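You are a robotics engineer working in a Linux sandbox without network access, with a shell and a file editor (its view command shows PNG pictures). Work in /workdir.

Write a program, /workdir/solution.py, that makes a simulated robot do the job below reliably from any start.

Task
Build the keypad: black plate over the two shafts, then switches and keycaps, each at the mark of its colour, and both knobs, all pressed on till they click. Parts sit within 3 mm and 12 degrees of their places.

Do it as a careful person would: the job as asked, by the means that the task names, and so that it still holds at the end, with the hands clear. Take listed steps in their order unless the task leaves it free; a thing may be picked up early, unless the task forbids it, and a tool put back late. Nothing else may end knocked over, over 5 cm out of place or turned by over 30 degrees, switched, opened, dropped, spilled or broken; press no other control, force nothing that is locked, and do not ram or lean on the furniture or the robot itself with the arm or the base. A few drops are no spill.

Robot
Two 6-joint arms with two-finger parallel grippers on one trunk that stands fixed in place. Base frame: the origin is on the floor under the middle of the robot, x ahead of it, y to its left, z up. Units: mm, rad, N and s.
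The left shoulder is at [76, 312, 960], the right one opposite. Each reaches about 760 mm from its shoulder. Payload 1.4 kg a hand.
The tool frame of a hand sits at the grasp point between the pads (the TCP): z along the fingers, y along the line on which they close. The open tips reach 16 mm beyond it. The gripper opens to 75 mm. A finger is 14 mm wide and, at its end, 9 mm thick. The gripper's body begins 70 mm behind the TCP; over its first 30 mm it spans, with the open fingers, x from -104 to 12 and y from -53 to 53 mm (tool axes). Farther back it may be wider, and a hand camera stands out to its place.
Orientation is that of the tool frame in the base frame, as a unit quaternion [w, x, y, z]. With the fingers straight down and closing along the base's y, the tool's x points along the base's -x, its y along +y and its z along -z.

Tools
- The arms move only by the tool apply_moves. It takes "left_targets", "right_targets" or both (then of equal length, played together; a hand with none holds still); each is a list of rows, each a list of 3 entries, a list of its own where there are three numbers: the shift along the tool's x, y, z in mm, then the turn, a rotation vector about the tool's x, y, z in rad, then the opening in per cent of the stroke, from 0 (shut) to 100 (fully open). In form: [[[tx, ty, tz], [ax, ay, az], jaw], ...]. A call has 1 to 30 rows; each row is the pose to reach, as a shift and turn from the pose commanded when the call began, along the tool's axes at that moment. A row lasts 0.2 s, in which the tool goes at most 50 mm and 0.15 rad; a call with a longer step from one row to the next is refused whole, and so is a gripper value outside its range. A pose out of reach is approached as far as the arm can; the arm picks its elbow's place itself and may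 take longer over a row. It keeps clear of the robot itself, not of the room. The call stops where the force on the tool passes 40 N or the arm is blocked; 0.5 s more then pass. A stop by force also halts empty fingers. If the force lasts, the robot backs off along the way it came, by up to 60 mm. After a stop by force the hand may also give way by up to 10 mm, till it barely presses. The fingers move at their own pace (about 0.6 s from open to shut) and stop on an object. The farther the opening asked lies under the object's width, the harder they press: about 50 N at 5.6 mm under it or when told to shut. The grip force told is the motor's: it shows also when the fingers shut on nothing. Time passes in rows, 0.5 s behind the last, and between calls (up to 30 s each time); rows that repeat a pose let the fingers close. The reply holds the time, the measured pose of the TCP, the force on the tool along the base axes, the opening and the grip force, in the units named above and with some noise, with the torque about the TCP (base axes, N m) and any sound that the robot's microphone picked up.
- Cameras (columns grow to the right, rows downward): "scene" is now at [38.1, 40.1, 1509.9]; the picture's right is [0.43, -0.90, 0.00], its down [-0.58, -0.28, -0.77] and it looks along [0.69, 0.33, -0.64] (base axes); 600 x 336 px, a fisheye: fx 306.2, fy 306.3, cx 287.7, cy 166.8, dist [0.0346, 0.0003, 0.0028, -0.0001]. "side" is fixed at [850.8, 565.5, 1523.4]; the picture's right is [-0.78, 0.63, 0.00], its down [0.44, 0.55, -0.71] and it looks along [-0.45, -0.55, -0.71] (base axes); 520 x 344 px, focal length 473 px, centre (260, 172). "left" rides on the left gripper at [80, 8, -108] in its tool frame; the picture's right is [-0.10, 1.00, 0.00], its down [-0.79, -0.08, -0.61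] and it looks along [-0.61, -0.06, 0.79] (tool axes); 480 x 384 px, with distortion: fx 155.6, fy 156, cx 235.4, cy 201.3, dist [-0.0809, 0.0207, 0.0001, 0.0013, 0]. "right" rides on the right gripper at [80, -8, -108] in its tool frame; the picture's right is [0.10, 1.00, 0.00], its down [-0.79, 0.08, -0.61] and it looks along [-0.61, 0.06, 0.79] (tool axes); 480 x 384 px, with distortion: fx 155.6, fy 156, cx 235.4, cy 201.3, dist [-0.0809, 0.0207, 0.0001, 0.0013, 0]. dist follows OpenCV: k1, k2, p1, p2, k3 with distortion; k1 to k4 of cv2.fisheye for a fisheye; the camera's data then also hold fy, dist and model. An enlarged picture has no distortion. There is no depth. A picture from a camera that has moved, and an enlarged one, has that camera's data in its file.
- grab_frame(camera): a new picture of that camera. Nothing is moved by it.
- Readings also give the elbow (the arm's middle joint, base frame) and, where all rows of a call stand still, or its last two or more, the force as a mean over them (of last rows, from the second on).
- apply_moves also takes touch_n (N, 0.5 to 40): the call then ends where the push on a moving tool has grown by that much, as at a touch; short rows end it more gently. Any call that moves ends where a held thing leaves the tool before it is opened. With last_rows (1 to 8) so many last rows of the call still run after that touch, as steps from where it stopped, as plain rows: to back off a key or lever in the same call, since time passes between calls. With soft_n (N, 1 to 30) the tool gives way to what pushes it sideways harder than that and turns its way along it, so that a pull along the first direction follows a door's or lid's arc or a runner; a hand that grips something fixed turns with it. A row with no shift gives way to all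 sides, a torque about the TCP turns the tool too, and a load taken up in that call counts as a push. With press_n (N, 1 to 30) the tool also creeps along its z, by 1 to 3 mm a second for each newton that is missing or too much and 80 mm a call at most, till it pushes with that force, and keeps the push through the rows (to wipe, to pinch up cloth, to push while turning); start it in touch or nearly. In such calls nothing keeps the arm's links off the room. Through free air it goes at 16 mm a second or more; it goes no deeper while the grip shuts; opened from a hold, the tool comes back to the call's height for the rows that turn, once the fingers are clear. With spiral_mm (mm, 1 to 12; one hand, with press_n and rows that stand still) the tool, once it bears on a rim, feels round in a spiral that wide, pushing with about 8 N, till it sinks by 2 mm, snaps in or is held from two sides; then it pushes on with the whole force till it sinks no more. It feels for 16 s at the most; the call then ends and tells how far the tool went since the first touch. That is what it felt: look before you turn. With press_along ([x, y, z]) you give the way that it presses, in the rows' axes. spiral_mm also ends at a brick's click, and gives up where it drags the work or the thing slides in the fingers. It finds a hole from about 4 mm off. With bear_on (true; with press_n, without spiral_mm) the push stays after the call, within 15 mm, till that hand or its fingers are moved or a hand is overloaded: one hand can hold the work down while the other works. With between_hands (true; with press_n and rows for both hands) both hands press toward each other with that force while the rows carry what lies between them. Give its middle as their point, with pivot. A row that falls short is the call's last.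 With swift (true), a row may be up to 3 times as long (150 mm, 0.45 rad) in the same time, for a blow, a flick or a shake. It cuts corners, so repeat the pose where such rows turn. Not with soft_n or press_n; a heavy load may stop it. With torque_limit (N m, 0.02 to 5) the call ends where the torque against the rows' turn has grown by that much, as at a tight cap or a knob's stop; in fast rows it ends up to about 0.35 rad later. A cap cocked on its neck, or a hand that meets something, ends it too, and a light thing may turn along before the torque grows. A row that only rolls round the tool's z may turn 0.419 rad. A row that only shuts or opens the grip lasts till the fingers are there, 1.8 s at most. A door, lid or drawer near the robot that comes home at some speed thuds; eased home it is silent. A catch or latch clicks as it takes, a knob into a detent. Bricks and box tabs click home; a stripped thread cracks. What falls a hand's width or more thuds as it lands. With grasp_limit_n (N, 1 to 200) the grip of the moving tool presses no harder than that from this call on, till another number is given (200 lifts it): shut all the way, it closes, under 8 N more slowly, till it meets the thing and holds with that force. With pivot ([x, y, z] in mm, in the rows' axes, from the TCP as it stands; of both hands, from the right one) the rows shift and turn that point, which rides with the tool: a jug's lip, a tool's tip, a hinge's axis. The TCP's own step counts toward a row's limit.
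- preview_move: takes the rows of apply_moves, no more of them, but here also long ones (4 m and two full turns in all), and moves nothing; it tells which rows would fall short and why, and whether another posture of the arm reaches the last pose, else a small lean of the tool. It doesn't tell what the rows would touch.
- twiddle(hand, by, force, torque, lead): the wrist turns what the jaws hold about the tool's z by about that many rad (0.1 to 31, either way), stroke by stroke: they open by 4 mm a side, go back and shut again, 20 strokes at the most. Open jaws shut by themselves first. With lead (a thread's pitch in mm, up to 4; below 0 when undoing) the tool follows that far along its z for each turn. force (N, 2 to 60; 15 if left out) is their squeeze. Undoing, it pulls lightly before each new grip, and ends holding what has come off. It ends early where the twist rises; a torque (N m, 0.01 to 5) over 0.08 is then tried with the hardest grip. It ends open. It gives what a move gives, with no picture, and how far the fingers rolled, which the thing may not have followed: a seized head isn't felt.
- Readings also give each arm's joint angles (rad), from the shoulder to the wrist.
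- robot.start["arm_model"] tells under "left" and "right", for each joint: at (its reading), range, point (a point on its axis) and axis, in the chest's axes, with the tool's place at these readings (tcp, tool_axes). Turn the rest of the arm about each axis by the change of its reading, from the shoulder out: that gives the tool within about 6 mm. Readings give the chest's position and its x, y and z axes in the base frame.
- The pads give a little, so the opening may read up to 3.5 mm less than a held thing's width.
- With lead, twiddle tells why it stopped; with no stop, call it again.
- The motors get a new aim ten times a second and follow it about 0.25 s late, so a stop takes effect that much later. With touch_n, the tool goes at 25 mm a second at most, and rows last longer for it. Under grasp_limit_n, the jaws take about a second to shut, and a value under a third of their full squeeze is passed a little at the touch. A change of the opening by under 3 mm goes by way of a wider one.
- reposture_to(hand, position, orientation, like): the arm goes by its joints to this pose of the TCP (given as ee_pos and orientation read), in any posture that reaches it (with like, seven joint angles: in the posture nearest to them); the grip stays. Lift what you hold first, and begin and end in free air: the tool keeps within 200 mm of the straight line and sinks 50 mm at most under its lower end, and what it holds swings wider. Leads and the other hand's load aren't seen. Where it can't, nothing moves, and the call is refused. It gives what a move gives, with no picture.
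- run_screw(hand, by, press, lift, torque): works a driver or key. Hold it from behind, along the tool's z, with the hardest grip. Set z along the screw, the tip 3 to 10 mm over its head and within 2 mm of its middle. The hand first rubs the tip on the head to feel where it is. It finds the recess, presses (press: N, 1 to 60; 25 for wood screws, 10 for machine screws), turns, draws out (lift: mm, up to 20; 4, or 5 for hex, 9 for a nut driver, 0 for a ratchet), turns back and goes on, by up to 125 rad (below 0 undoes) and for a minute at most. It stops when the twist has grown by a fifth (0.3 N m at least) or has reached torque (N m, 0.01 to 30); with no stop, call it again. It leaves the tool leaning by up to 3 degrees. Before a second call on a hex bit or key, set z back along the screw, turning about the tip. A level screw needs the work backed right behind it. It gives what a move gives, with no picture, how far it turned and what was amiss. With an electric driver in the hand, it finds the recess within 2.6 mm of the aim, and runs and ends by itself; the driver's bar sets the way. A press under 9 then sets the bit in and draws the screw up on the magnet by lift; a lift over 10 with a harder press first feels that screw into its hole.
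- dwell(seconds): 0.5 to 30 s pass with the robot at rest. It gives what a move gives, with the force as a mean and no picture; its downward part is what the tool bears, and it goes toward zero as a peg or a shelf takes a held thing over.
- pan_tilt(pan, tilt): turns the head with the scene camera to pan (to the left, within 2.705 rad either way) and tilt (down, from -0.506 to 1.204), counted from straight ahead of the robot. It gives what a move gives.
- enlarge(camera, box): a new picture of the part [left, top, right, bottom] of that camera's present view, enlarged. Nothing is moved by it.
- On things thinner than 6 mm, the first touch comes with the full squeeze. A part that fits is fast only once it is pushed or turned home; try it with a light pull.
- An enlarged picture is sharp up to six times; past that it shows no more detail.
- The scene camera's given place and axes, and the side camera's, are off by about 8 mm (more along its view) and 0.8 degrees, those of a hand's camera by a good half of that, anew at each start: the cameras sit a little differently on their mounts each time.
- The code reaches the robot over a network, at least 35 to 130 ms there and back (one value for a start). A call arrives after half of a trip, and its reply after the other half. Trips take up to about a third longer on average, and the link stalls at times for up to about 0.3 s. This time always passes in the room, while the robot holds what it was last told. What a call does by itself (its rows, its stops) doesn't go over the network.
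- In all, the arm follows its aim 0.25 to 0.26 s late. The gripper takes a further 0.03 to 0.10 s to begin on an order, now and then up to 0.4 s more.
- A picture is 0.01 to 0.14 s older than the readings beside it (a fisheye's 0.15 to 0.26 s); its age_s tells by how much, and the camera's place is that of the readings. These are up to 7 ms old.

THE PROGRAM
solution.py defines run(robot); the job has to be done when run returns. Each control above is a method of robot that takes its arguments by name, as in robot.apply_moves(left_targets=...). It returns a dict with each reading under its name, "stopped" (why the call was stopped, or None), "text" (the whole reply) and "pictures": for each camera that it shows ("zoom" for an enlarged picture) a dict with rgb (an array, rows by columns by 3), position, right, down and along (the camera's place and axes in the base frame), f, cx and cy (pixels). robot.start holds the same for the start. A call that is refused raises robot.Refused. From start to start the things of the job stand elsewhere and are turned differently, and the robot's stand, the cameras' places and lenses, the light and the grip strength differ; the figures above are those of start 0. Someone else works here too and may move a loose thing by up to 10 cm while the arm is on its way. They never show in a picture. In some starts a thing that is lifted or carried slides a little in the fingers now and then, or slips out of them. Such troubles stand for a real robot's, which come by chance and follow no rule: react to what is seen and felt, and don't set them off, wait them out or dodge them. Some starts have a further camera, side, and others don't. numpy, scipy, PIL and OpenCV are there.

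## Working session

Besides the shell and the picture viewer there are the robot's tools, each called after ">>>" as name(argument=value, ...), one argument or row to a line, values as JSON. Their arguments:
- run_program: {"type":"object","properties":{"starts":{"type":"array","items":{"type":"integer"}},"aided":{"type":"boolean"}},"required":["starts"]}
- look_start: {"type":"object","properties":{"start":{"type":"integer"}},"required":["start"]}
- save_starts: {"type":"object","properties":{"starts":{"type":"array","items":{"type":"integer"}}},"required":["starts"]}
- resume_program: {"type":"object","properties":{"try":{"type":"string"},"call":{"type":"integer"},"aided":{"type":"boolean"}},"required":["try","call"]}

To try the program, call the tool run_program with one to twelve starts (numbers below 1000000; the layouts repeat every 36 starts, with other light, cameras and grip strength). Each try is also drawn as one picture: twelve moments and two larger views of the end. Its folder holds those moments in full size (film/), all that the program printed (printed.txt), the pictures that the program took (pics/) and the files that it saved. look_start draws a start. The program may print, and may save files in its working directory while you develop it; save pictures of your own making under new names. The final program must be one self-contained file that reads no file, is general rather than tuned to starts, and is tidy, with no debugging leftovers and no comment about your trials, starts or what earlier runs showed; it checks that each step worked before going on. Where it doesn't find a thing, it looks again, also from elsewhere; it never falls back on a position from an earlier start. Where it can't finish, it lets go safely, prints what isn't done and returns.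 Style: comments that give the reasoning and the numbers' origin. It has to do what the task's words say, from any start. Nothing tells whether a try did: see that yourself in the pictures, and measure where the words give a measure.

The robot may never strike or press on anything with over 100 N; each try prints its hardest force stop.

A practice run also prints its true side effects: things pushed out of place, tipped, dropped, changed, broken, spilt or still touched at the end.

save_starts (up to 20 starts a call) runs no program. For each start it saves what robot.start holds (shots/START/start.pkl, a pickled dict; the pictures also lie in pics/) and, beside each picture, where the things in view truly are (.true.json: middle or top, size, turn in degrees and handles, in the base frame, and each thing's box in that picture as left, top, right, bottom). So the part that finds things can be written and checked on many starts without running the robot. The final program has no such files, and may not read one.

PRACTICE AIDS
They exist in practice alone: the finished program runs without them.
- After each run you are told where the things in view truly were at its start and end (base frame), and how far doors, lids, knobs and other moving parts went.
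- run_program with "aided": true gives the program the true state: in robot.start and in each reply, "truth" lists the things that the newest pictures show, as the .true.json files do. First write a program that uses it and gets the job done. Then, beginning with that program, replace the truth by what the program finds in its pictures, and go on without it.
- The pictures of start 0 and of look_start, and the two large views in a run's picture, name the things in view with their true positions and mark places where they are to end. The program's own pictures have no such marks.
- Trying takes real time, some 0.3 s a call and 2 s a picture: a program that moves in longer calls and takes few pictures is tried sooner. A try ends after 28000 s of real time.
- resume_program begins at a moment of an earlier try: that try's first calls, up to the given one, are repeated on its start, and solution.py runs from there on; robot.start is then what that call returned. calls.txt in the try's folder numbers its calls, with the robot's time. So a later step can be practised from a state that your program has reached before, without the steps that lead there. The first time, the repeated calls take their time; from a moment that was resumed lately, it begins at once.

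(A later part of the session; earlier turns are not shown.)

>>> run_program(
  starts=[33,34,5,6],
  aided=true,
)

```text
start 33: the program ran to its end; ended at 799 s after 630 calls; force stops 0; side effects: none; picture: runs/019_start33/film.png
truly, at the start (base frame, mm): keypad case middle [446.0, -8.0, 778.0], turned -92.0 degrees; black switch plate middle [339.0, -37.0, 774.0], turned -92.0 degrees; red key switch middle [514.0, 151.0, 771.0], turned -110.0 degrees; yellow key switch middle [492.0, 199.0, 771.0], turned -85.0 degrees; green key switch middle [415.0, 125.0, 771.0], turned 51.0 degrees; blue key switch middle [315.0, 87.0, 771.0], turned -39.0 degrees; red keycap middle [322.0, -224.0, 765.0], turned -10.0 degrees; yellow keycap middle [412.0, -180.0, 765.0], turned -57.0 degrees; green keycap middle [314.0, -169.0, 765.0], turned -4.0 degrees; blue keycap middle [356.0, -300.0, 765.0], turned 151.0 degrees; silver knob middle [538.0, -153.0, 768.0], turned 161.0 degrees; silver knob middle [444.0, -230.0, 768.0], turned -62.0 degrees; plate rest middle [339.0, -37.0, 766.0], turned -92.0 degrees; folded glasses middle [578.0, 20.0, 781.0], turned -86.0 degrees; green stylus middle [535.0, -700.0, 830.0], turned -90.0 degrees; round holder middle [535.0, -700.0, 780.0], turned -90.0 degrees
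truly, at the end (base frame, mm): keypad case middle [447.0, -8.0, 778.0], turned -92.0 degrees; black switch plate middle [454.0, -9.0, 782.0], turned -92.0 degrees; red key switch middle [455.0, 33.0, 788.0], turned -92.0 degrees; yellow key switch middle [454.0, 5.0, 788.0], turned 178.0 degrees; green key switch middle [453.0, -23.0, 788.0], turned -2.0 degrees; blue key switch middle [452.0, -51.0, 788.0], turned -3.0 degrees; red keycap middle [455.0, 33.0, 800.0], turned -92.0 degrees; yellow keycap middle [454.0, 5.0, 800.0], turned -92.0 degrees; green keycap middle [453.0, -23.0, 800.0], turned -2.0 degrees; blue keycap middle [452.0, -51.0, 800.0], turned -92.0 degrees; silver knob middle [451.0, -85.0, 793.0], turned 31.0 degrees; silver knob middle [456.0, 67.0, 793.0], turned 85.0 degrees
red keycap - the case is not where it was
not done: []

start 34: the program ran to its end; ended at 682 s after 551 calls; force stops 1, the hardest at 40 N; side effects: none; picture: runs/019_start34/film.png
truly, at the start (base frame, mm): keypad case middle [382.0, 433.0, 778.0], turned -82.0 degrees; black switch plate middle [221.0, 381.0, 774.0], turned -89.0 degrees; red key switch middle [378.0, 597.0, 771.0], turned -66.0 degrees; yellow key switch middle [289.0, 495.0, 771.0], turned 98.0 degrees; green key switch middle [306.0, 592.0, 771.0], turned -100.0 degrees; blue key switch middle [213.0, 574.0, 771.0], turned -95.0 degrees; red keycap middle [293.0, 245.0, 765.0], turned -121.0 degrees; yellow keycap middle [418.0, 241.0, 765.0], turned -129.0 degrees; green keycap middle [341.0, 221.0, 765.0], turned -58.0 degrees; blue keycap middle [226.0, 125.0, 765.0], turned -71.0 degrees; silver knob middle [372.0, 267.0, 768.0], turned -137.0 degrees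; silver knob middle [458.0, 131.0, 768.0], turned -115.0 degrees; plate rest middle [221.0, 381.0, 766.0], turned -89.0 degrees; folded glasses middle [478.0, 420.0, 781.0], turned -86.0 degrees; power bank middle [565.0, 320.0, 772.0], turned -90.0 degrees; glasses case middle [530.0, 600.0, 780.0], turned -80.0 degrees
truly, at the end (base frame, mm): keypad case middle [382.0, 433.0, 778.0], turned -82.0 degrees; black switch plate middle [389.0, 434.0, 782.0], turned 98.0 degrees; red key switch middle [383.0, 476.0, 788.0], turned -82.0 degrees; yellow key switch middle [387.0, 448.0, 788.0], turned -172.0 degrees; green key switch middle [391.0, 420.0, 788.0], turned 98.0 degrees; blue key switch middle [395.0, 392.0, 788.0], turned -172.0 degrees; red keycap middle [383.0, 476.0, 800.0], turned -81.0 degrees; yellow keycap middle [387.0, 448.0, 800.0], turned -82.0 degrees; green keycap middle [391.0, 420.0, 800.0], turned -172.0 degrees; blue keycap middle [225.0, 123.0, 765.0], turned -71.0 degrees; silver knob middle [378.0, 509.0, 793.0], turned -93.0 degrees; silver knob middle [400.0, 359.0, 793.0], turned -85.0 degrees; plate rest middle [221.0, 381.0, 766.0], turned -89.0 degrees; folded glasses middle [478.0, 420.0, 781.0], turned -86.0 degrees
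blue keycap - the fingers missed the blue keycap
blue keycap - the blue keycap was lost from sight
blue keycap - the blue keycap was lost from sight
blue keycap - the blue keycap was lost from sight
not done: ['blue keycap']

start 5: the program ran to its end; ended at 824 s after 636 calls; force stops 0; side effects: none; picture: runs/019_start5/film.png
truly, at the start (base frame, mm): keypad case middle [496.0, -26.0, 778.0], turned -134.0 degrees; black switch plate middle [378.0, 35.0, 774.0], turned -127.0 degrees; red key switch middle [513.0, 118.0, 771.0], turned -2.0 degrees; yellow key switch middle [585.0, 118.0, 771.0], turned 38.0 degrees; green key switch middle [446.0, 138.0, 771.0], turned 164.0 degrees; blue key switch middle [527.0, 165.0, 771.0], turned -155.0 degrees; red keycap middle [303.0, -112.0, 765.0], turned -51.0 degrees; yellow keycap middle [359.0, -79.0, 765.0], turned 120.0 degrees; green keycap middle [267.0, -181.0, 765.0], turned -112.0 degrees; blue keycap middle [370.0, -148.0, 765.0], turned 154.0 degrees; silver knob middle [397.0, -110.0, 768.0], turned -141.0 degrees; silver knob middle [419.0, -241.0, 768.0], turned -60.0 degrees; plate rest middle [378.0, 35.0, 766.0], turned -127.0 degrees; folded glasses middle [564.0, -112.0, 781.0], turned -131.0 degrees; power bank middle [555.0, -244.0, 772.0], turned -135.0 degrees; charging cord middle [500.0, -381.0, 762.0]
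truly, at the end (base frame, mm): keypad case middle [496.0, -26.0, 778.0], turned -134.0 degrees; black switch plate middle [501.0, -31.0, 782.0], turned -134.0 degrees; red key switch middle [530.0, -1.0, 788.0], turned 46.0 degrees; yellow key switch middle [511.0, -21.0, 788.0], turned 46.0 degrees; green key switch middle [491.0, -41.0, 788.0], turned 135.0 degrees; blue key switch middle [472.0, -61.0, 788.0], turned 136.0 degrees; red keycap middle [530.0, -1.0, 800.0], turned 46.0 degrees; yellow keycap middle [511.0, -21.0, 800.0], turned 46.0 degrees; green keycap middle [491.0, -41.0, 800.0], turned -134.0 degrees; blue keycap middle [472.0, -61.0, 800.0], turned -134.0 degrees; silver knob middle [554.0, 24.0, 793.0], turned -138.0 degrees; silver knob middle [448.0, -86.0, 793.0], turned -58.0 degrees; green stylus middle [25.0, -590.0, 830.0], turned -135.0 degrees; round holder middle [25.0, -590.0, 780.0], turned -135.0 degrees; trackpad middle [233.0, -806.0, 768.0], slid to -0.0 (shut 0.0, open 1.0); left ctrl key middle [360.0, -751.0, 771.0], slid to -0.0 (shut 0.0, open 1.0)
truly, parts that move: trackpad slides from 0 (shut) to 1 (open) mm: -0 at the start, -0 to -0 on the way, -0 at the end; left ctrl key slides from 0 (shut) to 1 (open) mm: -0 at the start, -0 to -0 on the way, -0 at the end
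not done: []

start 6: the program ran to its end; ended at 1275 s after 791 calls; force stops 8, the hardest at 42 N; side effects: none; picture: runs/019_start6/film.png
truly, at the start (base frame, mm): keypad case middle [510.0, 69.0, 778.0], turned -82.0 degrees; black switch plate middle [393.0, 59.0, 774.0], turned -107.0 degrees; red key switch middle [566.0, 200.0, 771.0], turned 35.0 degrees; yellow key switch middle [455.0, 225.0, 771.0], turned -38.0 degrees; green key switch middle [403.0, 194.0, 771.0], turned -41.0 degrees; blue key switch middle [366.0, 232.0, 771.0], turned -24.0 degrees; red keycap middle [373.0, -124.0, 765.0], turned -90.0 degrees; yellow keycap middle [363.0, -79.0, 765.0], turned -63.0 degrees; green keycap middle [532.0, -101.0, 765.0], turned -97.0 degrees; blue keycap middle [367.0, -228.0, 765.0], turned 169.0 degrees; silver knob middle [622.0, -122.0, 768.0], turned 2.0 degrees; silver knob middle [639.0, -181.0, 768.0], turned -5.0 degrees; plate rest middle [393.0, 59.0, 766.0], turned -107.0 degrees; folded glasses middle [628.0, 70.0, 781.0], turned -86.0 degrees; glasses case middle [680.0, 250.0, 780.0], turned -80.0 degrees
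truly, at the end (base frame, mm): keypad case middle [504.0, 72.0, 778.0], turned -83.0 degrees; black switch plate middle [511.0, 73.0, 782.0], turned -83.0 degrees; red key switch middle [506.0, 114.0, 788.0], turned 97.0 degrees; yellow key switch middle [509.0, 87.0, 788.0], turned -172.0 degrees; green key switch middle [513.0, 59.0, 788.0], turned -172.0 degrees; blue key switch middle [516.0, 31.0, 788.0], turned -172.0 degrees; red keycap middle [360.0, -189.0, 765.0], turned -83.0 degrees; yellow keycap middle [509.0, 87.0, 800.0], turned 8.0 degrees; green keycap middle [513.0, 59.0, 800.0], turned 97.0 degrees; blue keycap middle [414.0, 197.0, 765.0], turned 29.0 degrees; silver knob middle [501.0, 148.0, 793.0], turned 61.0 degrees; silver knob middle [521.0, -3.0, 793.0], turned 53.0 degrees
red keycap - the red keycap was lost from sight
blue keycap - the case is not where it was
red keycap - the left arm stopped: stopped in row 3 (left hand): the force on the tool passed its limit at 41 N (the readings are from after the stop); the commanded pose is now the measured one
blue keycap - the left arm stopped: stopped in row 4 (left hand): the force on the tool passed its limit at 41 N (the readings are from after the stop); the commanded pose is now the measured one
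red keycap - the left arm stopped: stopped in row 4 (left hand): the force on the tool passed its limit at 42 N (the readings are from after the stop); the commanded pose is now the measured one
blue keycap - the left arm stopped: stopped in row 4 (left hand): the force on the tool passed its limit at 40 N (the readings are from after the stop); the commanded pose is now the measured one
red keycap - the left arm stopped: stopped in row 3 (left hand): the force on the tool passed its limit at 41 N (the readings are from after the stop); the commanded pose is now the measured one
blue keycap - the left arm stopped: stopped in row 4 (left hand): the force on the tool passed its limit at 41 N (the readings are from after the stop); the commanded pose is now the measured one
knob - the left arm stopped: stopped in row 3 (left hand): the force on the tool passed its limit at 40 N (the readings are from after the stop); the commanded pose is now the measured one
knob - the left arm stopped: stopped in row 3 (left hand): the force on the tool passed its limit at 40 N (the readings are from after the stop); the commanded pose is now the measured one
not done: ['red keycap', 'blue keycap']
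```

```bash
cd /workdir && ls && wc -l src/*.py && cat runs/019_start34/log.txt | head -300
```

```text
dev
pics
runs
shots
solution.py
src
start0
  103 src/a_geom.py
  184 src/b_shapes.py
  210 src/c_vision.py
  246 src/d_arm.py
   75 src/e_survey.py
  123 src/f_bench.py
  142 src/g_plan.py
  547 src/h_work.py
 1630 total
  call left 5 at [ 305.4  430.3 1045.9] F [-1.9 -1.  -2. ] 74.9 t=1.8      miss [ 0.15 -0.03 -0.72] [-0.07 -0.23  0.03]
  call left 16 at [ 139.3  590.4 1050.7] F [-0.5 -2.7  0. ] 74.9 t=5.8      miss [ 1.41 -0.4   1.49] [-0.14  0.13  0.4 ]
  call right 6 at [ 315.6   67.7 1052.1] F [6.8 8.1 6.5] 75.0 t=8.2      miss [ 0.61 -0.49 -0.12] [-0.06  0.04  0.2 ]
  call right 30 at [ 141.  -591.4 1050.4] F [ 2.   3.5 -2. ] 75.0 t=15.5      miss [ 3.11 -0.6   1.19] [ 0.04 -0.21 -0.23]
  call right 1 at [ 140.8 -591.5 1050.4] F [ 1.2 -1.2 -0.2] 75.0 t=16.2      miss [ 2.91 -0.7   1.19] [ 0.2  -0.19 -0.24]
  call left 11 at [ 369.3  438.1 1050.8] F [-4.5 -1.4 -4.4] 74.9 t=24.4      miss [-0.51  1.59  0.1 ] [-0.06 -0.08 -0.79]
  call left 8 at [369.8 438.4 881. ] F [1.3 0.6 0.2] 74.9 t=26.5      miss [-0.01  1.89  1.59] [ 0.04 -0.19  0.04]
tips [ 6.79  5.61 -2.95] [ 0.   -0.02 -0.12] 0.91 1
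case [380.65 436.03 783.65] [  2.37  -4.34 -85.05] 0.15 2 
case lost [398.29 437.62 785.24] [  2.64  -4.8  -85.4 ]
case lost [398.1  437.7  785.31] [  2.71  -4.85 -85.35]
case [398.32 437.59 784.91] [  2.49  -4.66 -85.44] 1.0 3 
cal [ 0.04  0.18  0.19  3.35  3.09 -1.65] [372.98 441.23 781.94] -83.29 [-0.09  0.09 -0.04] 0.07 0.05
  call left 7 at [368.37 436.04 877.57] F [3.7 1.9 0.4] 74.9 t=30.2      miss [-1.33 -0.44 -2.83] [-0.15  0.7   0.05]
tips [-0.   -0.12 -0.08] [ 0.   -0.01 -0.11] 0.72 4
case [373.14 443.46 783.75] [  0.95   0.65 -83.27] 0.98 5 
cal [-0.1   0.04  0.26  3.76  3.24 -3.24] [371.81 439.6  782.86] -81.89 [-0.08  0.02 -0.08] 0.47 0.14
  call left 14 at [369.83 436.66 879.71] F [-5.4 -1.7 -1.4] 74.9 t=34.2      miss [0.01 0.13 0.46] [-0.59 -0.11  0.02]
tips [ 0.05 -0.1  -0.23] [ 0.01 -0.01 -0.09] 0.99 6
case [371.92 438.77 781.97] [ -0.14  -0.13 -82.05] 1.0 7 
cal [-0.11 -0.09  0.28  3.77  3.28 -3.36] [371.84 439.55 783.  ] -81.85 [-0.06  0.12 -0.08] 0.63 0.13
  call left 25 at [371.18 434.52 880.49] F [0.4 0.  0.1] 74.9 t=41.3      miss [ 1.34 -1.97 -0.13] [0.39 0.71 0.84]
case [370.79 441.74 783.26] [ -0.23  -0.02 -81.56] 1.0 8 
cal [-0.12 -0.15  0.33  3.7   3.42 -3.26] [371.52 440.57 783.22] -81.84 [ 0.07  0.13 -0.12] 1.65 0.28
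  call left 20 at [369.68 435.96 878.12] F [ 2.5  0.3 -0.1] 74.9 t=47.1      miss [ 0.04 -0.67 -2.87] [-0.5   1.11 -0.72]
case [372.23 441.74 783.98] [  0.54  -0.09 -82.04] 0.98 9 
cal [-0.14 -0.2   0.41  3.74  3.48 -3.46] [371.07 440.47 783.27] -81.67 [ 0.08  0.13 -0.13] 1.62 0.31
  call left 13 at [370.24 438.96 881.34] F [-0.4  0.6  0. ] 74.9 t=51.2      miss [0.36 2.64 2.35] [ 0.87 -0.77  0.14]
case [371.25 440.59 783.34] [  0.07   0.27 -81.78] 0.99 10 
cal [-0.14 -0.23  0.43  3.72  3.48 -3.49] [371.11 440.41 783.34] -81.64 [ 0.08  0.13 -0.14] 1.68 0.32
found knob [353.71 273.24 763.33] [ 0.   -0.05 97.08] 1.0
found knob [439.61 138.2  763.46] [ 0.06 -0.13 47.05] 1.0
found blue switch [195.88 583.5  762.64] [ 0.24 -0.14 83.82] 0.92
found green switch [289.23 602.17 761.15] [ 0.08 -0.26 77.68] 0.89
found yellow switch [272.03 503.28 762.51] [ 0.2   0.62 97.55] 0.86
found red switch [359.29 604.78 763.09] [ 0.06  0.4  24.04] 0.85
found red keycap [276.81 252.36 760.12] [-0.19 -0.13 58.48] 0.85
found plate [203.58 387.39 775.78] [ 0.44 -0.39 90.88] 0.81
found green keycap [324.16 228.74 761.46] [  0.33  -0.19 124.71] 0.72
found yellow keycap [400.7  246.49 762.91] [ -0.23   0.19 134.09] 0.63
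found blue keycap [211.1  132.31 760.39] [  0.31  -0.23 111.23] 0.45
map 11
plan plate left 8.0 2.46 seat 0.52 [0. 0. 0.] [0. 0. 0.]
  call left 3 at [369.03 437.69 898.29] F [-0.5  0.8 -1.1] 74.9 t=57.1      miss [-1.26 -1.44 -4.27] [-0.28  0.47  0.28]
  call left 11 at [209.23 386.48 903.23] F [ 2.  -0.7  1.4] 47.2 t=59.9      miss [ 2.73 -0.03  0.97] [ 0.4  -0.8   0.43]
  call left 3 at [205.58 385.76 855.04] F [0.5 0.2 0.8] 47.2 t=61.1      miss [-0.94 -0.44  0.91] [ 0.11  0.15 -0.57]
spot plate [200.45 385.55 775.76] [-0.16  0.78 91.25] off [-3.13 -1.84 -0.02] [np.float64(0.9)] 12
  call left 6 at [203.45 384.68 812.28] F [-0.3 -0.2  1. ] 47.2 t=63.3      miss [0.06 0.01 1.04] [-0.22 -0.23 -0.09]
part plate [200.76 386.17 775.34] [-0.18  0.53 91.13] moved [ 0.61 -0.33 -0.42] [ 0.23  0.45 -0.12] 0.91 13 
  take error [  0.47   0.36 -23.41]
  call left 6 at [203.49 383.86 788.71] F [0.5 0.3 0.8] 47.2 t=65.5      miss [-0.21 -1.47 -0.17] [-0.38  0.12 -0.02]
part plate [200.79 385.79 775.45] [-0.16  0.58 91.02] moved [ 0.23 -0.35 -0.31] [ 0.27  0.47 -0.23] 0.87 14 
  take error [-0.24  0.36  0.26]
  call left 4 at [202.89 382.59 787.38] F [0.5 0.7 0.7] 34.9 t=67.6 
held0 [ 0.56 -0.66 13.48] [  -1.06 -171.46  -15.33]
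  call left 7 at [202.14 382.93 896.49] F [ 0.5  0.3 -2.2] 34.9 t=72.1      miss [-0.74  0.42 -1.84] [-0.02  0.02 -0.32]
  call left 30 at [346.88 440.93 899.6 ] F [-1.9 -0.8  0.4] 34.9 t=79.4      miss [-3.13 -1.94  1.22] [ 0.5  -0.15 -0.28]
  call left 5 at [366.19 439.75 898.69] F [-5.5 -1.1 -2.2] 34.9 t=81.0      miss [-2.99 -1.7   0.28] [ 0.27 -0.19 -0.08]
  call left 4 at [371.38 443.5  847.65] F [-1.4 -1.  -0.2] 34.9 t=82.4      miss [2.16 2.14 3.02] [-0.05 -0.07  0.13]
case [370.31 440.35 782.48] [  0.08   0.23 -81.58] 0.99 15 
  call left 4 at [369.94 441.59 826.19] F [-1.   0.9  1.1] 34.9 t=84.0      miss [1.49 0.26 0.51] [-0.31 -0.12  0.21]
part plate [371.08 438.76 814.07] [  1.12  -0.35 -81.92] moved [ 1.68 -1.07  1.21] [ 0.74  0.33 -0.18] 0.87 16 
case [370.46 439.48 782.42] [ -0.04   0.18 -81.7 ] 0.97 17 
  call left 4 at [368.04 441.02 815.63] F [-2.  -1.1 -1. ] 34.9 t=86.0      miss [-0.52 -0.67 -1.65] [ 0.26 -0.33  0.1 ]
case [370.2  440.48 782.44] [ -0.15   0.17 -81.54] 1.0 18 
  MISS plate [ 2.16 -1.59  5.02] [-0.19 -0.03 -0.24]
  call left 2 at [369.12 442.46 813.22] F [-0.6  0.   0.8] 34.9 t=87.2      miss [ 0.81 -0.26  0.37] [ 0.38 -0.25  0.03]
case [370.4  440.99 782.53] [ -0.02  -0.02 -81.41] 0.98 19 
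  MISS plate [ 1.35 -0.26  2.68] [-0.6  -0.03 -0.28]
  call left 3 at [370.16 443.89 815.38] F [ 3.1  0.8 -1.4] 34.9 t=88.7      miss [ 1.68  0.69 -1.92] [-0.07 -0.08 -0.04]
case [370.16 441.19 783.06] [ -0.03   0.21 -81.47] 0.99 20 
  MISS plate [0.21 0.86 4.36] [ 0.21 -0.08  0.12]
  call left 2 at [370.26 443.91 814.16] F [ 1.8  1.3 -0.1] 34.9 t=89.9      miss [1.98 0.53 0.93] [-0.32 -0.14 -0.08]
case [370.19 441.18 782.94] [ -0.06   0.23 -81.47] 0.99 21 
  MISS plate [0.17 1.   3.58] [ 0.44 -0.02  0.14]
  call left 12 at [370.15 444.78 801.5 ] F [-1.3 -0.7  7.5] 34.9 t=93.2      miss [ 7.89  4.35 14.95] [-1.75  0.63  0.44]
case [369.73 441.08 781.5 ] [ -0.21   0.22 -81.53] 0.99 22 
  TOUCH plate [-0.87  1.61  8.12] [0.46 0.29 0.17]
  call left 6 at [366.52 442.62 820.88] F [-0.1  0.4 -1.9] 34.9 t=95.2      miss [-1.31 -0.7  -2.62] [ 0.54 -0.15 -0.11]
part plate [367.41 439.54 808.93] [ -1.06   0.84 -81.54] moved [ 1.83 -0.97  1.38] [ 0.4   0.18 -0.22] 0.9 23 
case [370.31 440.23 783.06] [ -0.04  -0.01 -81.54] 1.0 24 
  call left 2 at [369.98 443.99 819.95] F [ 2.5  0.6 -1.2] 34.9 t=96.7      miss [1.61 1.57 2.16] [-0.06 -0.02  0.04]
case [370.03 440.72 783.19] [ -0.12   0.12 -81.49] 0.98 25 
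  MISS plate [-0.28  1.01  8.97] [0.13 0.03 0.03]
  call left 3 at [371.01 444.95 817.73] F [0.7 0.3 0.3] 34.9 t=98.2      miss [2.85 2.05 4.6 ] [-0.83  0.07  0.17]
case [369.92 441.06 782.58] [ -0.09   0.18 -81.46] 0.97 26 
  MISS plate [-0.9   2.34  7.07] [0.85 0.16 0.05]
  call left 2 at [369.79 443.52 816.98] F [-1.4 -0.2 -1. ] 34.9 t=99.4      miss [ 1.75  0.22 -0.2 ] [-0.43 -0.07  0.23]
case [370.21 440.13 782.51] [  0.02   0.24 -81.58] 0.99 27 
  MISS plate [-0.64  0.7   6.38] [0.38 0.01 0.08]
  call left 2 at [368.34 443.46 813.29] F [-0.3 -1.2  0.2] 34.9 t=100.6      miss [0.06 1.25 0.49] [ 0.14 -0.35 -0.06]
case [370.16 440.44 782.68] [ -0.06   0.21 -81.58] 1.0 28 
  MISS plate [-0.23 -0.83  2.9 ] [-0.14 -0.04  0.08]
  call left 11 at [368.33 443.34 801.02] F [-1.5 -0.4 10.3] 34.9 t=103.7      miss [ 6.22  3.61 14.52] [-1.14  0.66  0.33]
case [370.06 440.46 781.14] [ -0.19   0.17 -81.6 ] 0.99 29 
  TOUCH plate [-0.26 -0.67  7.99] [-0.15  0.34  0.13]
case [370.07 440.42 781.15] [ -0.23   0.16 -81.59] 1.0 30 
  call left 5 at [368.12 443.97 802.49] F [-2.7 -2.3  1.5] 34.9 t=105.9      miss [-0.05  1.35  3.04] [0.13 0.08 0.1 ]
case [369.74 440.96 782.14] [ -0.2    0.13 -81.47] 0.99 31 
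  MISS plate [-0.2  -0.69  3.75] [-0.2   0.24 -0.19]
  call left 2 at [368.22 443.76 802.18] F [-0.4 -0.6  3.9] 34.9 t=107.1      miss [0.39 0.56 1.73] [ 0.19 -0.1   0.19]
case [369.75 440.74 781.93] [ -0.2    0.04 -81.48] 0.99 32 
  MISS plate [-0.25 -0.65  3.56] [-0.24  0.19 -0.07]
  call left 8 at [368.02 444.23 800.58] F [-2.7 -1.5 14.9] 34.9 t=109.6      miss [ 6.33  4.21 14.83] [-1.18  0.6   0.27]
case [369.61 440.98 780.54] [ -0.23   0.11 -81.5 ] 0.99 33 
  TOUCH plate [-0.36 -0.63  7.95] [-0.19  0.2   0.27]
case [369.61 440.97 780.51] [ -0.26   0.1  -81.48] 0.99 34 
  call left 5 at [368.32 444.05 801.38] F [-2.3 -1.3  6.3] 34.9 t=111.7      miss [0.62 0.83 2.57] [ 0.05  0.07 -0.11]
case [370.13 440.75 781.69] [ -0.24   0.04 -81.5 ] 1.0 35 
  MISS plate [-0.4  -0.61  3.48] [-0.23  0.2   0.29]
  call left 2 at [368.32 444.05 801.28] F [-3.2 -3.1  7.9] 34.9 t=113.0      miss [0.11 1.06 1.27] [ 0.11  0.1  -0.14]
case [370.18 440.72 781.61] [ -0.21   0.03 -81.49] 1.0 36 
  MISS plate [-0.43 -0.64  3.47] [-0.25  0.19  0.28]
  call left 2 at [368.42 444.05 801.08] F [-2.2 -0.6  9.9] 34.9 t=114.2      miss [0.17 1.1  1.14] [ 0.13  0.09 -0.14]
case [370.3  440.7  781.33] [ -0.26   0.01 -81.52] 1.0 37 
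  MISS plate [-0.4  -0.65  3.45] [-0.18  0.22  0.22]
  call left 8 at [368.22 444.56 799.73] F [-5.  -2.8 19.9] 34.9 t=116.6      miss [ 5.97  4.63 14.65] [-1.29  0.42  0.15]
case [369.79 441.32 779.79] [ -0.33   0.07 -81.55] 0.99 38 
  TOUCH plate [-0.44 -0.57  7.91] [-0.11  0.07  0.27]
case [369.8  441.36 779.82] [ -0.3    0.04 -81.54] 0.99 39 
  call left 5 at [368.42 444.47 800.83] F [-4.  -2.6 12.1] 34.9 t=118.8      miss [0.52 0.89 2.75] [-0.02 -0.1  -0.27]
case [370.08 441.22 781.01] [ -0.26   0.01 -81.52] 0.99 40 
  MISS plate [-0.43 -0.58  3.5 ] [-0.11 -0.01  0.25]
  call left 2 at [368.42 444.47 800.71] F [-3.3 -3.5 13.9] 34.9 t=120.0      miss [0.26 1.05 1.45] [ 0.05 -0.15  0.06]
case [369.88 441.11 781.13] [ -0.29   0.06 -81.55] 0.99 41 
  MISS plate [-0.35 -0.62  3.48] [-0.07  0.01  0.03]
  call left 8 at [368.31 444.48 799.09] F [-6.7 -4.1 23.9] 34.9 t=122.5      miss [ 6.46  4.1  14.15] [-1.15  0.39  0.36]
case [369.67 441.2  779.42] [ -0.28   0.09 -81.53] 0.99 42 
  TOUCH plate [-0.37 -0.52  7.91] [-0.21  0.01  0.12]
case [369.71 441.18 779.47] [ -0.32   0.07 -81.52] 0.99 43 
  call left 5 at [368.43 444.39 800.4 ] F [-6.5 -4.4 14.4] 34.9 t=124.6      miss [0.6  0.98 2.71] [-0.1  -0.06  0.01]
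case [369.99 440.99 780.57] [ -0.33   0.02 -81.52] 0.99 44 
  MISS plate [-0.4  -0.61  3.49] [0.03 0.1  0.1 ]
  call left 2 at [368.63 444.21 800.3 ] F [-5.5 -3.1 16.2] 34.9 t=125.9      miss [0.53 0.98 1.5 ] [-0.08 -0.02  0.01]
case [370.1  440.81 780.56] [ -0.28   0.01 -81.58] 0.99 45 
  MISS plate [-0.4  -0.56  3.47] [-0.    0.09  0.12]
  call left 8 at [368.8  444.15 798.74] F [-6.3 -4.3 26.4] 34.9 t=128.4      miss [ 6.76  4.   14.21] [-0.82  0.61  0.16]
case [369.82 441.16 778.96] [ -0.34   0.07 -81.57] 0.98 46 
  TOUCH plate [-0.42 -0.43  7.75] [-0.54  0.26  0.25]
case [369.8  441.11 779.01] [ -0.38   0.05 -81.59] 0.99 47 
  call left 5 at [368.59 444.63 799.8 ] F [-6.1 -4.  19. ] 34.9 t=130.5      miss [0.7  1.23 2.28] [ 0.57  0.12 -0.25]
case [369.97 441.23 780.2 ] [ -0.29  -0.01 -81.55] 0.99 48 
  MISS plate [-0.44 -0.39  3.2 ] [-0.66  0.23  0.23]
  call left 2 at [368.51 444.56 799.84] F [-4.3 -3.2 20.7] 34.9 t=131.8      miss [0.46 1.12 1.36] [ 0.14 -0.2   0.1 ]
case [370.13 440.98 779.79] [ -0.33  -0.03 -81.57] 0.99 49 
  MISS plate [-0.39 -0.52  3.42] [-0.12 -0.02 -0.03]
  call left 8 at [367.6  444.36 797.2 ] F [-7.6 -4.2 28.6] 34.9 t=134.3      miss [ 5.53  4.1  13.57] [-1.12  0.48  0.34]
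case [368.86 441.05 777.23] [ -0.57   0.16 -81.56] 0.99 50 
  TOUCH plate [-0.46 -0.42  7.92] [0.07 0.18 0.12]
  call left 3 at [368.54 444.39 799.62] F [-6.1 -4.  22.2] 34.9 t=135.7      miss [1.93 0.66 3.9 ] [-0.52 -0.08  0.05]
  call left 4 at [370.78 445.   800.29] F [-5.8 -3.8 22.5] 40.0 t=137.1 
  call left 5 at [370.37 443.45 805.43] F [ 1.  -0.1 -1.8] 40.0 t=138.6      miss [ -0.33  -1.47 -29.96] [ 0.25 -0.91  0.67]
case [370.2  440.93 782.92] [ -0.27   0.14 -81.53] 0.99 51 
part plate [370.49 441.18 783.55] [ -0.06   0.3  -81.49] moved [-0.2   0.32  0.63] [0.05 0.24 0.04] 0.9 52 
  CHECK plate [-0.2   0.32  0.63] [0.05 0.24 0.04] 0.9 True
  call left 3 at [373.98 438.48 815.9 ] F [-5.  -2.3  0.6] 0.0 t=140.5      miss [3.51 0.08 4.66] [-1.27 -0.72  0.6 ]
  call left 5 at [372.41 438.47 808.6 ] F [-0.1 -0.9  1.4] 0.0 t=142.1      miss [ 1.9  -0.12  1.88] [-0.23  0.21  0.55]
  call left 10 at [369.29 438.58 801.62] F [-0.4 -0.6  9.1] 0.0 t=144.6      miss [13.44  7.36 16.83] [-2.7   1.57  0.42]
case [369.38 440.3  780.92] [ -0.34   0.2  -81.46] 0.99 53 
  TIPS [-2.06 -1.2   3.5  11.77 -1.66  5.63]
  call left 4 at [369.8  438.31 802.69] F [-2.7 -0.6  2.6] 0.0 t=146.3      miss [1.22 0.58 2.45] [-0.15 -0.02  0.05]
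  call left 4 at [366.62 438.08 820.16] F [ 0.7 -0.9 -1.4] 0.0 t=147.7      miss [-3.86 -0.41 -9.21] [ 1.22 -0.11 -0.58]
case [369.35 440.62 782.91] [ -0.4    0.25 -81.4 ] 0.99 54 
part plate [369.8  440.89 783.53] [ -0.24   0.36 -81.38] moved [-0.2   0.48  0.63] [0.04 0.17 0.02] 0.82 55 
  CHECK plate [-0.2   0.48  0.63] [0.04 0.17 0.02] 0.82 True
plan red switch left 15.0 0.02 seat 0.01 [-42.    0.   -2.5] [ 0.  0. 90.]
  call left 3 at [366.51 437.44 859.55] F [-0.5 -0.5 -1.3] 0.0 t=150.2      miss [0.94 0.01 1.23] [ 0.01 -0.17  0.11]
  call left 22 at [359.99 603.38 862.79] F [ 0.4 -0.9  0.4] 23.9 t=155.5      miss [ 2.39 -0.64  4.73] [ 0.28 -0.81  0.48]
spot red switch [357.29 605.85 765.11] [ 0.03  0.34 24.4 ] off [-2.01  1.07  2.02] [np.float64(0.93)] 56
  call left 7 at [356.61 606.15 815.16] F [0.3 0.1 0.8] 23.9 t=157.9      miss [1.18 1.14 2.87] [-0.1  -0.23  0.08]
part red switch [357.12 606.41 764.84] [ 0.08 -0.13 24.35] moved [ 0.08  0.58 -0.27] [ 0.05 -0.14 -0.05] 1.0 57 
  take error [  1.35   0.09 -25.34]
  call left 7 at [354.4  605.28 788.72] F [ 0.9  0.1 -0.2] 23.9 t=160.0      miss [-0.87 -0.27 -1.4 ] [-0.07  0.02 -0.2 ]
part red switch [357.33 606.47 764.76] [-0.01  0.07 24.61] moved [ 0.3   0.55 -0.35] [0.   0.07 0.21] 0.95 58 
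  take error [-1.18 -0.08  0.82]
  call left 4 at [354.2  605.38 788.65] F [-0.3  0.1  0.2] 14.2 t=161.8 
held0 [ 3.17  0.02 24.46] [   0.02 -165.1     0.13]
  call left 5 at [352.62 602.67 849.96] F [-0.4 -0.7 -1.3] 14.2 t=163.3      miss [-1.52 -2.72 -8.66] [ 0.33  0.77 -0.04]
  call left 5 at [361.96 482.6  861.11] F [1.4 0.8 0.5] 14.2 t=164.9      miss [1.9  0.82 2.79] [-0.31  0.01 -0.4 ]
  call left 2 at [360.64 482.62 848.21] F [ 0.1 -0.1  0.4] 14.2 t=165.9      miss [0.56 0.9  5.14] [-0.34 -0.69 -0.05]
case [370.73 441.59 783.48] [  0.06   0.04 -81.53] 1.0 59 
  call left 4 at [361.05 482.81 825.01] F [-0.4  0.   1. ] 14.2 t=167.6      miss [-0.28  0.15 -1.09] [0.08 0.33 0.29]
part red switch [363.86 482.89 800.93] [0.1  1.44 8.3 ] moved [-0.29 -0.33  0.39] [0.11 1.11 0.15] 0.99 60 
case [371.11 441.08 783.22] [  0.06   0.07 -81.66] 0.99 61 
  plate [0.02 0.45 0.02] [-0.   -0.   -0.01] 0.88
  call left 3 at [360.78 482.83 816.6 ] F [0.8 0.2 0.7] 14.2 t=169.3      miss [-1.51  0.53 -1.71] [-0.03  0.19  0.11]
case [370.49 442.08 783.55] [  0.     0.   -81.53] 1.0 62 
  plate [0.11 0.5  0.01] [-0.    0.01  0.01] 0.9
  MISS red switch [-0.95 -0.24  5.26] [ 0.14  0.19 -0.2 ]
  call left 2 at [361.8  484.1  815.47] F [-0.3 -0.2 -0.2] 14.2 t=170.7      miss [0.18 0.84 1.53] [-0.26 -0.17  0.31]
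case [370.7  441.93 783.29] [ -0.01   0.03 -81.55] 0.99 63 
  plate [0.11 0.49 0.01] [0.   0.01 0.01] 0.88
  MISS red switch [0.41 0.94 4.3 ] [ 0.25 -0.14 -0.11]
  call left 9 at [360.48 483.54 803.76] F [-0.1 -1.7  4.4] 14.2 t=173.5 {'heard': 'snap'}     miss [3.62 3.52 6.9 ] [-0.38 -0.98  0.33]
case [370.17 442.09 782.84] [ -0.09   0.03 -81.54] 0.99 64 
  ON red switch [-0.19 -0.07 -0.2 ] [-0.19  0.15 -0.11]
  call left 2 at [360.51 483.88 804.23] F [-2.6 -2.5  1.1] 14.2 t=174.8      miss [-0.24  0.61  1.2 ] [ 0.11 -0.11 -0.08]
  call left 4 at [361.44 483.17 804.62] F [-0.9 -0.8  1. ] 19.0 t=176.4 
  call left 5 at [359.26 482.46 833.26] F [-0.2 -0.6 -1.2] 19.0 t=177.9      miss [-2.14 -0.66 -6.63] [ 0.29  0.71 -0.17]
case [371.   441.62 783.74] [  0.09   0.02 -81.57] 1.0 65 
part red switch [364.67 483.19 781.36] [ 0.14 -0.02  8.47] moved [-0.17  0.04  0.07] [0.07 0.02 0.04] 1.0 66 
  CHECK red switch [-0.17  0.04  0.07] [0.07 0.02 0.04] 1.0 True
plan yellow switch left 15.0 0.02 seat 0.01 [-14.    0.   -2.5] [  0.   0. 180.]
  call left 3 at [359.49 481.55 857.47] F [-0.2 -0.6 -1.4] 19.0 t=180.1      miss [-0.24 -0.61 -0.86] [-0.02 -0.01  0.14]
  call left 4 at [268.47 504.01 860.91] F [ 2.7  1.4 -0.1] 24.4 t=181.5      miss [-1.77  0.93  2.51] [-0.22  0.27 -0.12]
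  call left 2 at [270.65 503.72 856.77] F [-0.3  0.   0. ] 24.4 t=182.5      miss [0.41 0.52 4.17] [-0.64 -0.33  0.06]
spot yellow switch [270.82 501.16 763.57] [0.03 0.33 7.46] off [-1.21 -2.12  1.06] [np.float64(0.93)] 67
  call left 6 at [271.05 501.19 809.17] F [-0.6  0.8  1. ] 24.4 t=184.6      miss [ 2.26  0.23 -1.59] [-0.02 -0.27  0.05]
part yellow switch [270.66 501.34 763.53] [ 0.02 -0.23  7.65] moved [-0.13  0.2  -0.05] [-0.   -0.23  0.19] 1.0 68 
  take error [  2.68  -0.39 -20.45]
  call left 6 at [269.35 501.55 788.58] F [ 0.  -0.7  1.8] 24.4 t=186.6      miss [ 0.7   0.5  -0.12] [ 0.01 -0.27  0.12]
part yellow switch [270.15 502.64 763.16] [ 0.08 -0.21  8.02] moved [-0.47  1.56 -0.41] [ 0.06 -0.22  0.55] 0.97 69 
  take error [ 1.06 -1.14 -0.31]
  call left 4 at [269.17 501.92 788.48] F [-0.1 -0.4  1.6] 14.3 t=188.5 
held0 [ 5.74  0.02 24.94] [   0.02 -164.82    0.12]
  call left 5 at [266.06 499.11 854.22] F [ 0.5  0.4 -1.2] 14.3 t=190.2      miss [-3.07 -2.78 -4.39] [ 0.55  0.6  -0.09]
  call left 19 at [370.8  454.97 861.27] F [-1.9  0.7 -0.4] 14.3 t=194.9      miss [1.72 0.54 3.1 ] [ 0.66 -0.08  0.52]
  call left 2 at [369.65 455.35 846.82] F [ 0.  -0.3  1.3] 14.3 t=195.8      miss [0.59 0.93 1.55] [ 0.18 -0.03 -0.08]
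case [370.49 441.18 783.11] [ -0.04   0.07 -81.56] 1.0 70 
  call left 4 at [369.5  453.91 826.4 ] F [-0.7 -1.1  0.3] 14.3 t=197.5      miss [ 0.92 -0.16 -0.31] [-0.14  0.13 -0.29]
part yellow switch [369.28 455.04 801.43] [-1.41  1.29 98.97] moved [0.21 0.01 0.61] [-0.08  1.59  0.22] 0.98 71 
case [370.73 441.2  783.11] [  0.03   0.08 -81.6 ] 1.0 72 
  plate [0.31 0.23 0.  ] [-0.   -0.    0.01] 0.81
  call left 3 at [368.88 452.63 818.29] F [-1.  -0.3  0.6] 14.3 t=199.1      miss [-0.11 -1.29 -1.16] [-0.58  0.07  0.34]
case [370.47 441.13 783.04] [ -0.02   0.06 -81.6 ] 1.0 73 
  plate [0.3  0.23 0.  ] [ 0.   -0.    0.01] 0.86
  MISS yellow switch [-0.35  0.57  6.35] [ 0.41 -0.05 -0.09]
  call left 2 at [370.08 453.25 815.47] F [0.9 0.4 1.2] 14.3 t=200.4      miss [ 1.34 -0.65  0.74] [-0.09 -0.28  0.12]
case [370.8  441.12 783.31] [ -0.02   0.02 -81.58] 1.0 74 
  plate [0.31 0.22 0.  ] [ 0. -0. -0.] 0.84
  MISS yellow switch [ 0.6  -0.75  3.34] [-0.   -0.34 -0.08]
  call left 7 at [368.15 453.56 804.77] F [ 0.5 -0.4  5. ] 14.3 t=202.8 {'heard': 'snap'}     miss [3.72 2.13 6.28] [ 0.99 -0.69 -0.21]
case [369.88 442.17 782.54] [ -0.01   0.02 -81.45] 0.99 75 
  ON yellow switch [-0.35 -0.05 -0.12] [-0.1  -0.23 -0.1 ]
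  call left 2 at [368.86 453.23 805.38] F [2.  0.8 2.2] 14.3 t=204.0      miss [ 0.96 -1.56  1.29] [-0.12 -0.14  0.09]
  call left 4 at [366.55 452.6  804.38] F [-1.3 -0.9  1.3] 19.2 t=205.6 
  call left 5 at [365.69 452.03 833.84] F [ 1.   0.5 -1.9] 19.2 t=207.1      miss [-0.84 -0.57 -5.73] [-0.67  0.3   0.  ]
case [369.92 442.04 783.84] [ -0.19   0.06 -81.29] 0.98 76 
part yellow switch [368.17 455.6  780.65] [ 0.15  0.14 98.6 ] moved [-0.32 -0.33 -0.67] [ 0.01 -0.09 -0.1 ] 1.0 77 
  CHECK yellow switch [-0.32 -0.33 -0.67] [ 0.01 -0.09 -0.1 ] 1.0 True
plan green switch left 8.0 0.04 seat 0.02 [14.   0.  -2.5] [0. 0. 0.]
  call left 3 at [365.44 451.58 857.15] F [ 0.   0.  -1.1] 19.2 t=209.4      miss [ 0.11 -1.37 -1.23] [-0.07 -0.05  0.04]
  call left 7 at [288.18 601.01 863.29] F [-0.8 -2.2  0.2] 24.1 t=211.4      miss [-0.77 -0.05  5.04] [-0.11 -0.42 -0.19]
  call left 2 at [290.07 603.09 852.62] F [-0.4 -0.5  2.5] 24.1 t=212.4      miss [1.12 2.04 1.73] [ 0.01 -0.34  0.05]
spot green switch [286.1  600.05 764.54] [-0.12  0.15 79.76] off [-3.13 -2.12  3.39] [np.float64(0.99)] 78
  call left 6 at [287.26 598.26 810.08] F [-2.4 -4.6  0.7] 24.1 t=214.5      miss [ 1.36 -0.78 -1.33] [0.2  0.35 0.44]
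part green switch [285.22 600.69 764.95] [-0.02 -0.05 79.9 ] moved [0.48 0.99 0.41] [-0.04 -0.02  0.14] 1.0 79 
  take error [ -0.34  -2.31 -20.41]
  call left 6 at [286.05 598.72 789.68] F [-0.6 -1.5  1.3] 24.1 t=216.5      miss [ 1.06 -0.99 -0.07] [ 0.07 -0.04  0.28]
part green switch [285.01 601.06 765.05] [-0.07  0.27 80.11] moved [0.8  1.26 0.5 ] [0.11 0.23 0.34] 0.99 80 
  take error [-0.24 -1.24 -0.19]
  call left 4 at [285.67 599.   789.54] F [-0.7 -1.6  0.7] 14.3 t=218.3 
held0 [ 2.23  0.03 24.94] [   0.02 -171.95    0.27]
  call left 5 at [284.42 596.91 852.12] F [ 0.1 -0.3 -3. ] 14.3 t=220.3      miss [-1.23 -2.1  -6.49] [-0.4   0.86 -0.18]
  call left 30 at [368.81 440.24 859.16] F [-4.5 -3.  -0.7] 14.3 t=227.8      miss [0.3  3.36 0.8 ] [-0.49  0.93 -0.49]
  call left 3 at [372.02 432.64 859.13] F [ 0.6  1.7 -1.2] 14.3 t=229.0      miss [0.05 3.22 0.79] [-0.34  0.77 -0.75]
  call left 2 at [373.39 429.4  847.72] F [ 4.4  3.2 -0.6] 14.3 t=229.9      miss [ 1.42 -0.19  3.01] [-0.38  0.23  0.37]
case [369.97 439.05 782.27] [ -0.22   0.24 -81.56] 0.99 81 
  call left 4 at [372.35 427.35 827.67] F [0.5 0.4 1.6] 14.3 t=231.6      miss [0.36 0.94 2.53] [-0.22 -0.14  0.25]
part green switch [371.39 425.64 803.33] [  0.35  -0.15 -81.44] moved [ 0.21 -1.13  0.66] [0.4  0.25 0.33] 0.83 82 
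case [370.04 439.23 782.17] [ -0.44   0.47 -81.52] 0.99 83 
  plate [-0.2   0.22  0.02] [-0.    0.01 -0.01] 0.96
  call left 4 at [370.95 425.65 815.08] F [-1.5 -0.6  0.1] 14.3 t=233.6      miss [-1.6  -1.26 -2.5 ] [ 0.35 -0.31  0.15]
case [369.92 439.31 782.42] [ -0.27   0.26 -81.47] 0.98 84 
  plate [-0.14  0.28  0.01] [-0.    0.01  0.04] 0.9
  MISS green switch [ 1.51 -3.14  4.36] [-0.66 -0.13 -0.21]
  call left 2 at [373.94 427.56 813.68] F [-2.9 -1.8  0.8] 14.3 t=234.9      miss [1.51 0.68 0.36] [ 0.27 -0.3   0.06]
case [369.72 440.41 782.35] [ -0.26   0.09 -81.32] 0.98 85 
  plate [-0.15  0.27  0.01] [-0.    0.01  0.03] 0.93
  MISS green switch [1.08 0.51 2.88] [-0.38  0.   -0.24]
  call left 7 at [376.83 429.51 809.33] F [ 0.4 -0.3  8.6] 14.3 t=237.2      miss [ 8.78  3.42 12.59] [-1.58  0.55  0.48]
case [369.38 441.07 781.33] [ -0.22   0.18 -81.22] 0.99 86 
  TOUCH green switch [0.31 4.29 6.42] [ 0.65  0.14 -0.13]
  call left 5 at [373.33 429.34 819.77] F [-0.2  0.3 -0.4] 14.3 t=239.1      miss [ 1.69  0.86 -3.92] [ 0.13 -0.22  0.12]
part green switch [372.19 427.47 795.24] [ -0.59   0.15 -81.37] moved [ 0.26 -1.    0.45] [0.34 0.07 0.31] 0.92 87 
case [369.24 441.   782.69] [ -0.43   0.52 -81.26] 0.99 88 
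  plate [-0.2   0.19  0.02] [-0.    0.01  0.01] 0.93
  call left 2 at [373.55 429.02 819.7 ] F [-1.1  0.8 -0.9] 14.3 t=240.6      miss [1.76 0.32 1.65] [-0.13 -0.17  0.2 ]
case [369.79 439.66 782.46] [ -0.44   0.62 -81.45] 0.98 89 
  plate [-0.18  0.27  0.02] [-0.    0.01  0.06] 0.93
  MISS green switch [-0.92  0.25  8.71] [ 0.16 -0.16 -0.03]
  call left 3 at [376.15 429.53 818.08] F [-0.5  1.4  0.7] 14.3 t=242.1      miss [3.75 2.3  5.05] [-0.88 -0.08  0.13]
case [369.99 439.87 782.2 ] [ -0.37   0.49 -81.48] 0.98 90 
  plate [-0.17  0.21  0.02] [-0.    0.01 -0.  ] 0.95
  MISS green switch [-1.17  2.96  7.38] [0.65 0.01 0.07]
  call left 2 at [374.46 427.9  816.65] F [-0.1  0.3  0.8] 14.3 t=243.4      miss [ 1.97  0.39 -0.88] [-0.26 -0.2   0.13]
case [369.63 439.78 782.09] [ -0.3    0.53 -81.48] 0.98 91 
  plate [-0.22  0.27  0.02] [-0.    0.    0.05] 0.95
  MISS green switch [0.12 1.05 5.86] [ 0.24 -0.01 -0.  ]
  call left 2 at [372.45 427.12 813.92] F [-0.4  0.5  0.7] 14.3 t=244.7      miss [ 0.26 -0.35  0.97] [-0.07 -0.26  0.17]
case [369.94 439.62 782.26] [ -0.25   0.45 -81.5 ] 0.98 92 
  plate [-0.18  0.31  0.01] [-0.    0.01  0.09] 0.93
  MISS green switch [ 0.65 -1.74  3.24] [-0.14 -0.06 -0.06]
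  call left 3 at [370.75 427.01 814.14] F [-1.3  0.2 -0.4] 14.3 t=246.3      miss [-1.76 -0.25 -3.65] [ 0.32 -0.21 -0.02]
case [369.78 439.82 782.59] [ -0.21   0.17 -81.39] 0.98 93 
  plate [-0.19  0.33  0.01] [-0.    0.01  0.06] 0.91
  MISS green switch [ 0.88 -2.86  3.18] [-0.61  0.07 -0.07]
  call left 2 at [373.75 429.21 815.61] F [0.8 0.2 0.2] 14.3 t=247.6      miss [1.44 1.73 2.  ] [ 0.09  0.01 -0.43]
case [369.88 440.27 782.36] [ -0.31   0.18 -81.34] 0.98 94 
  plate [-0.19  0.27  0.02] [-0.    0.01  0.02] 0.98
```

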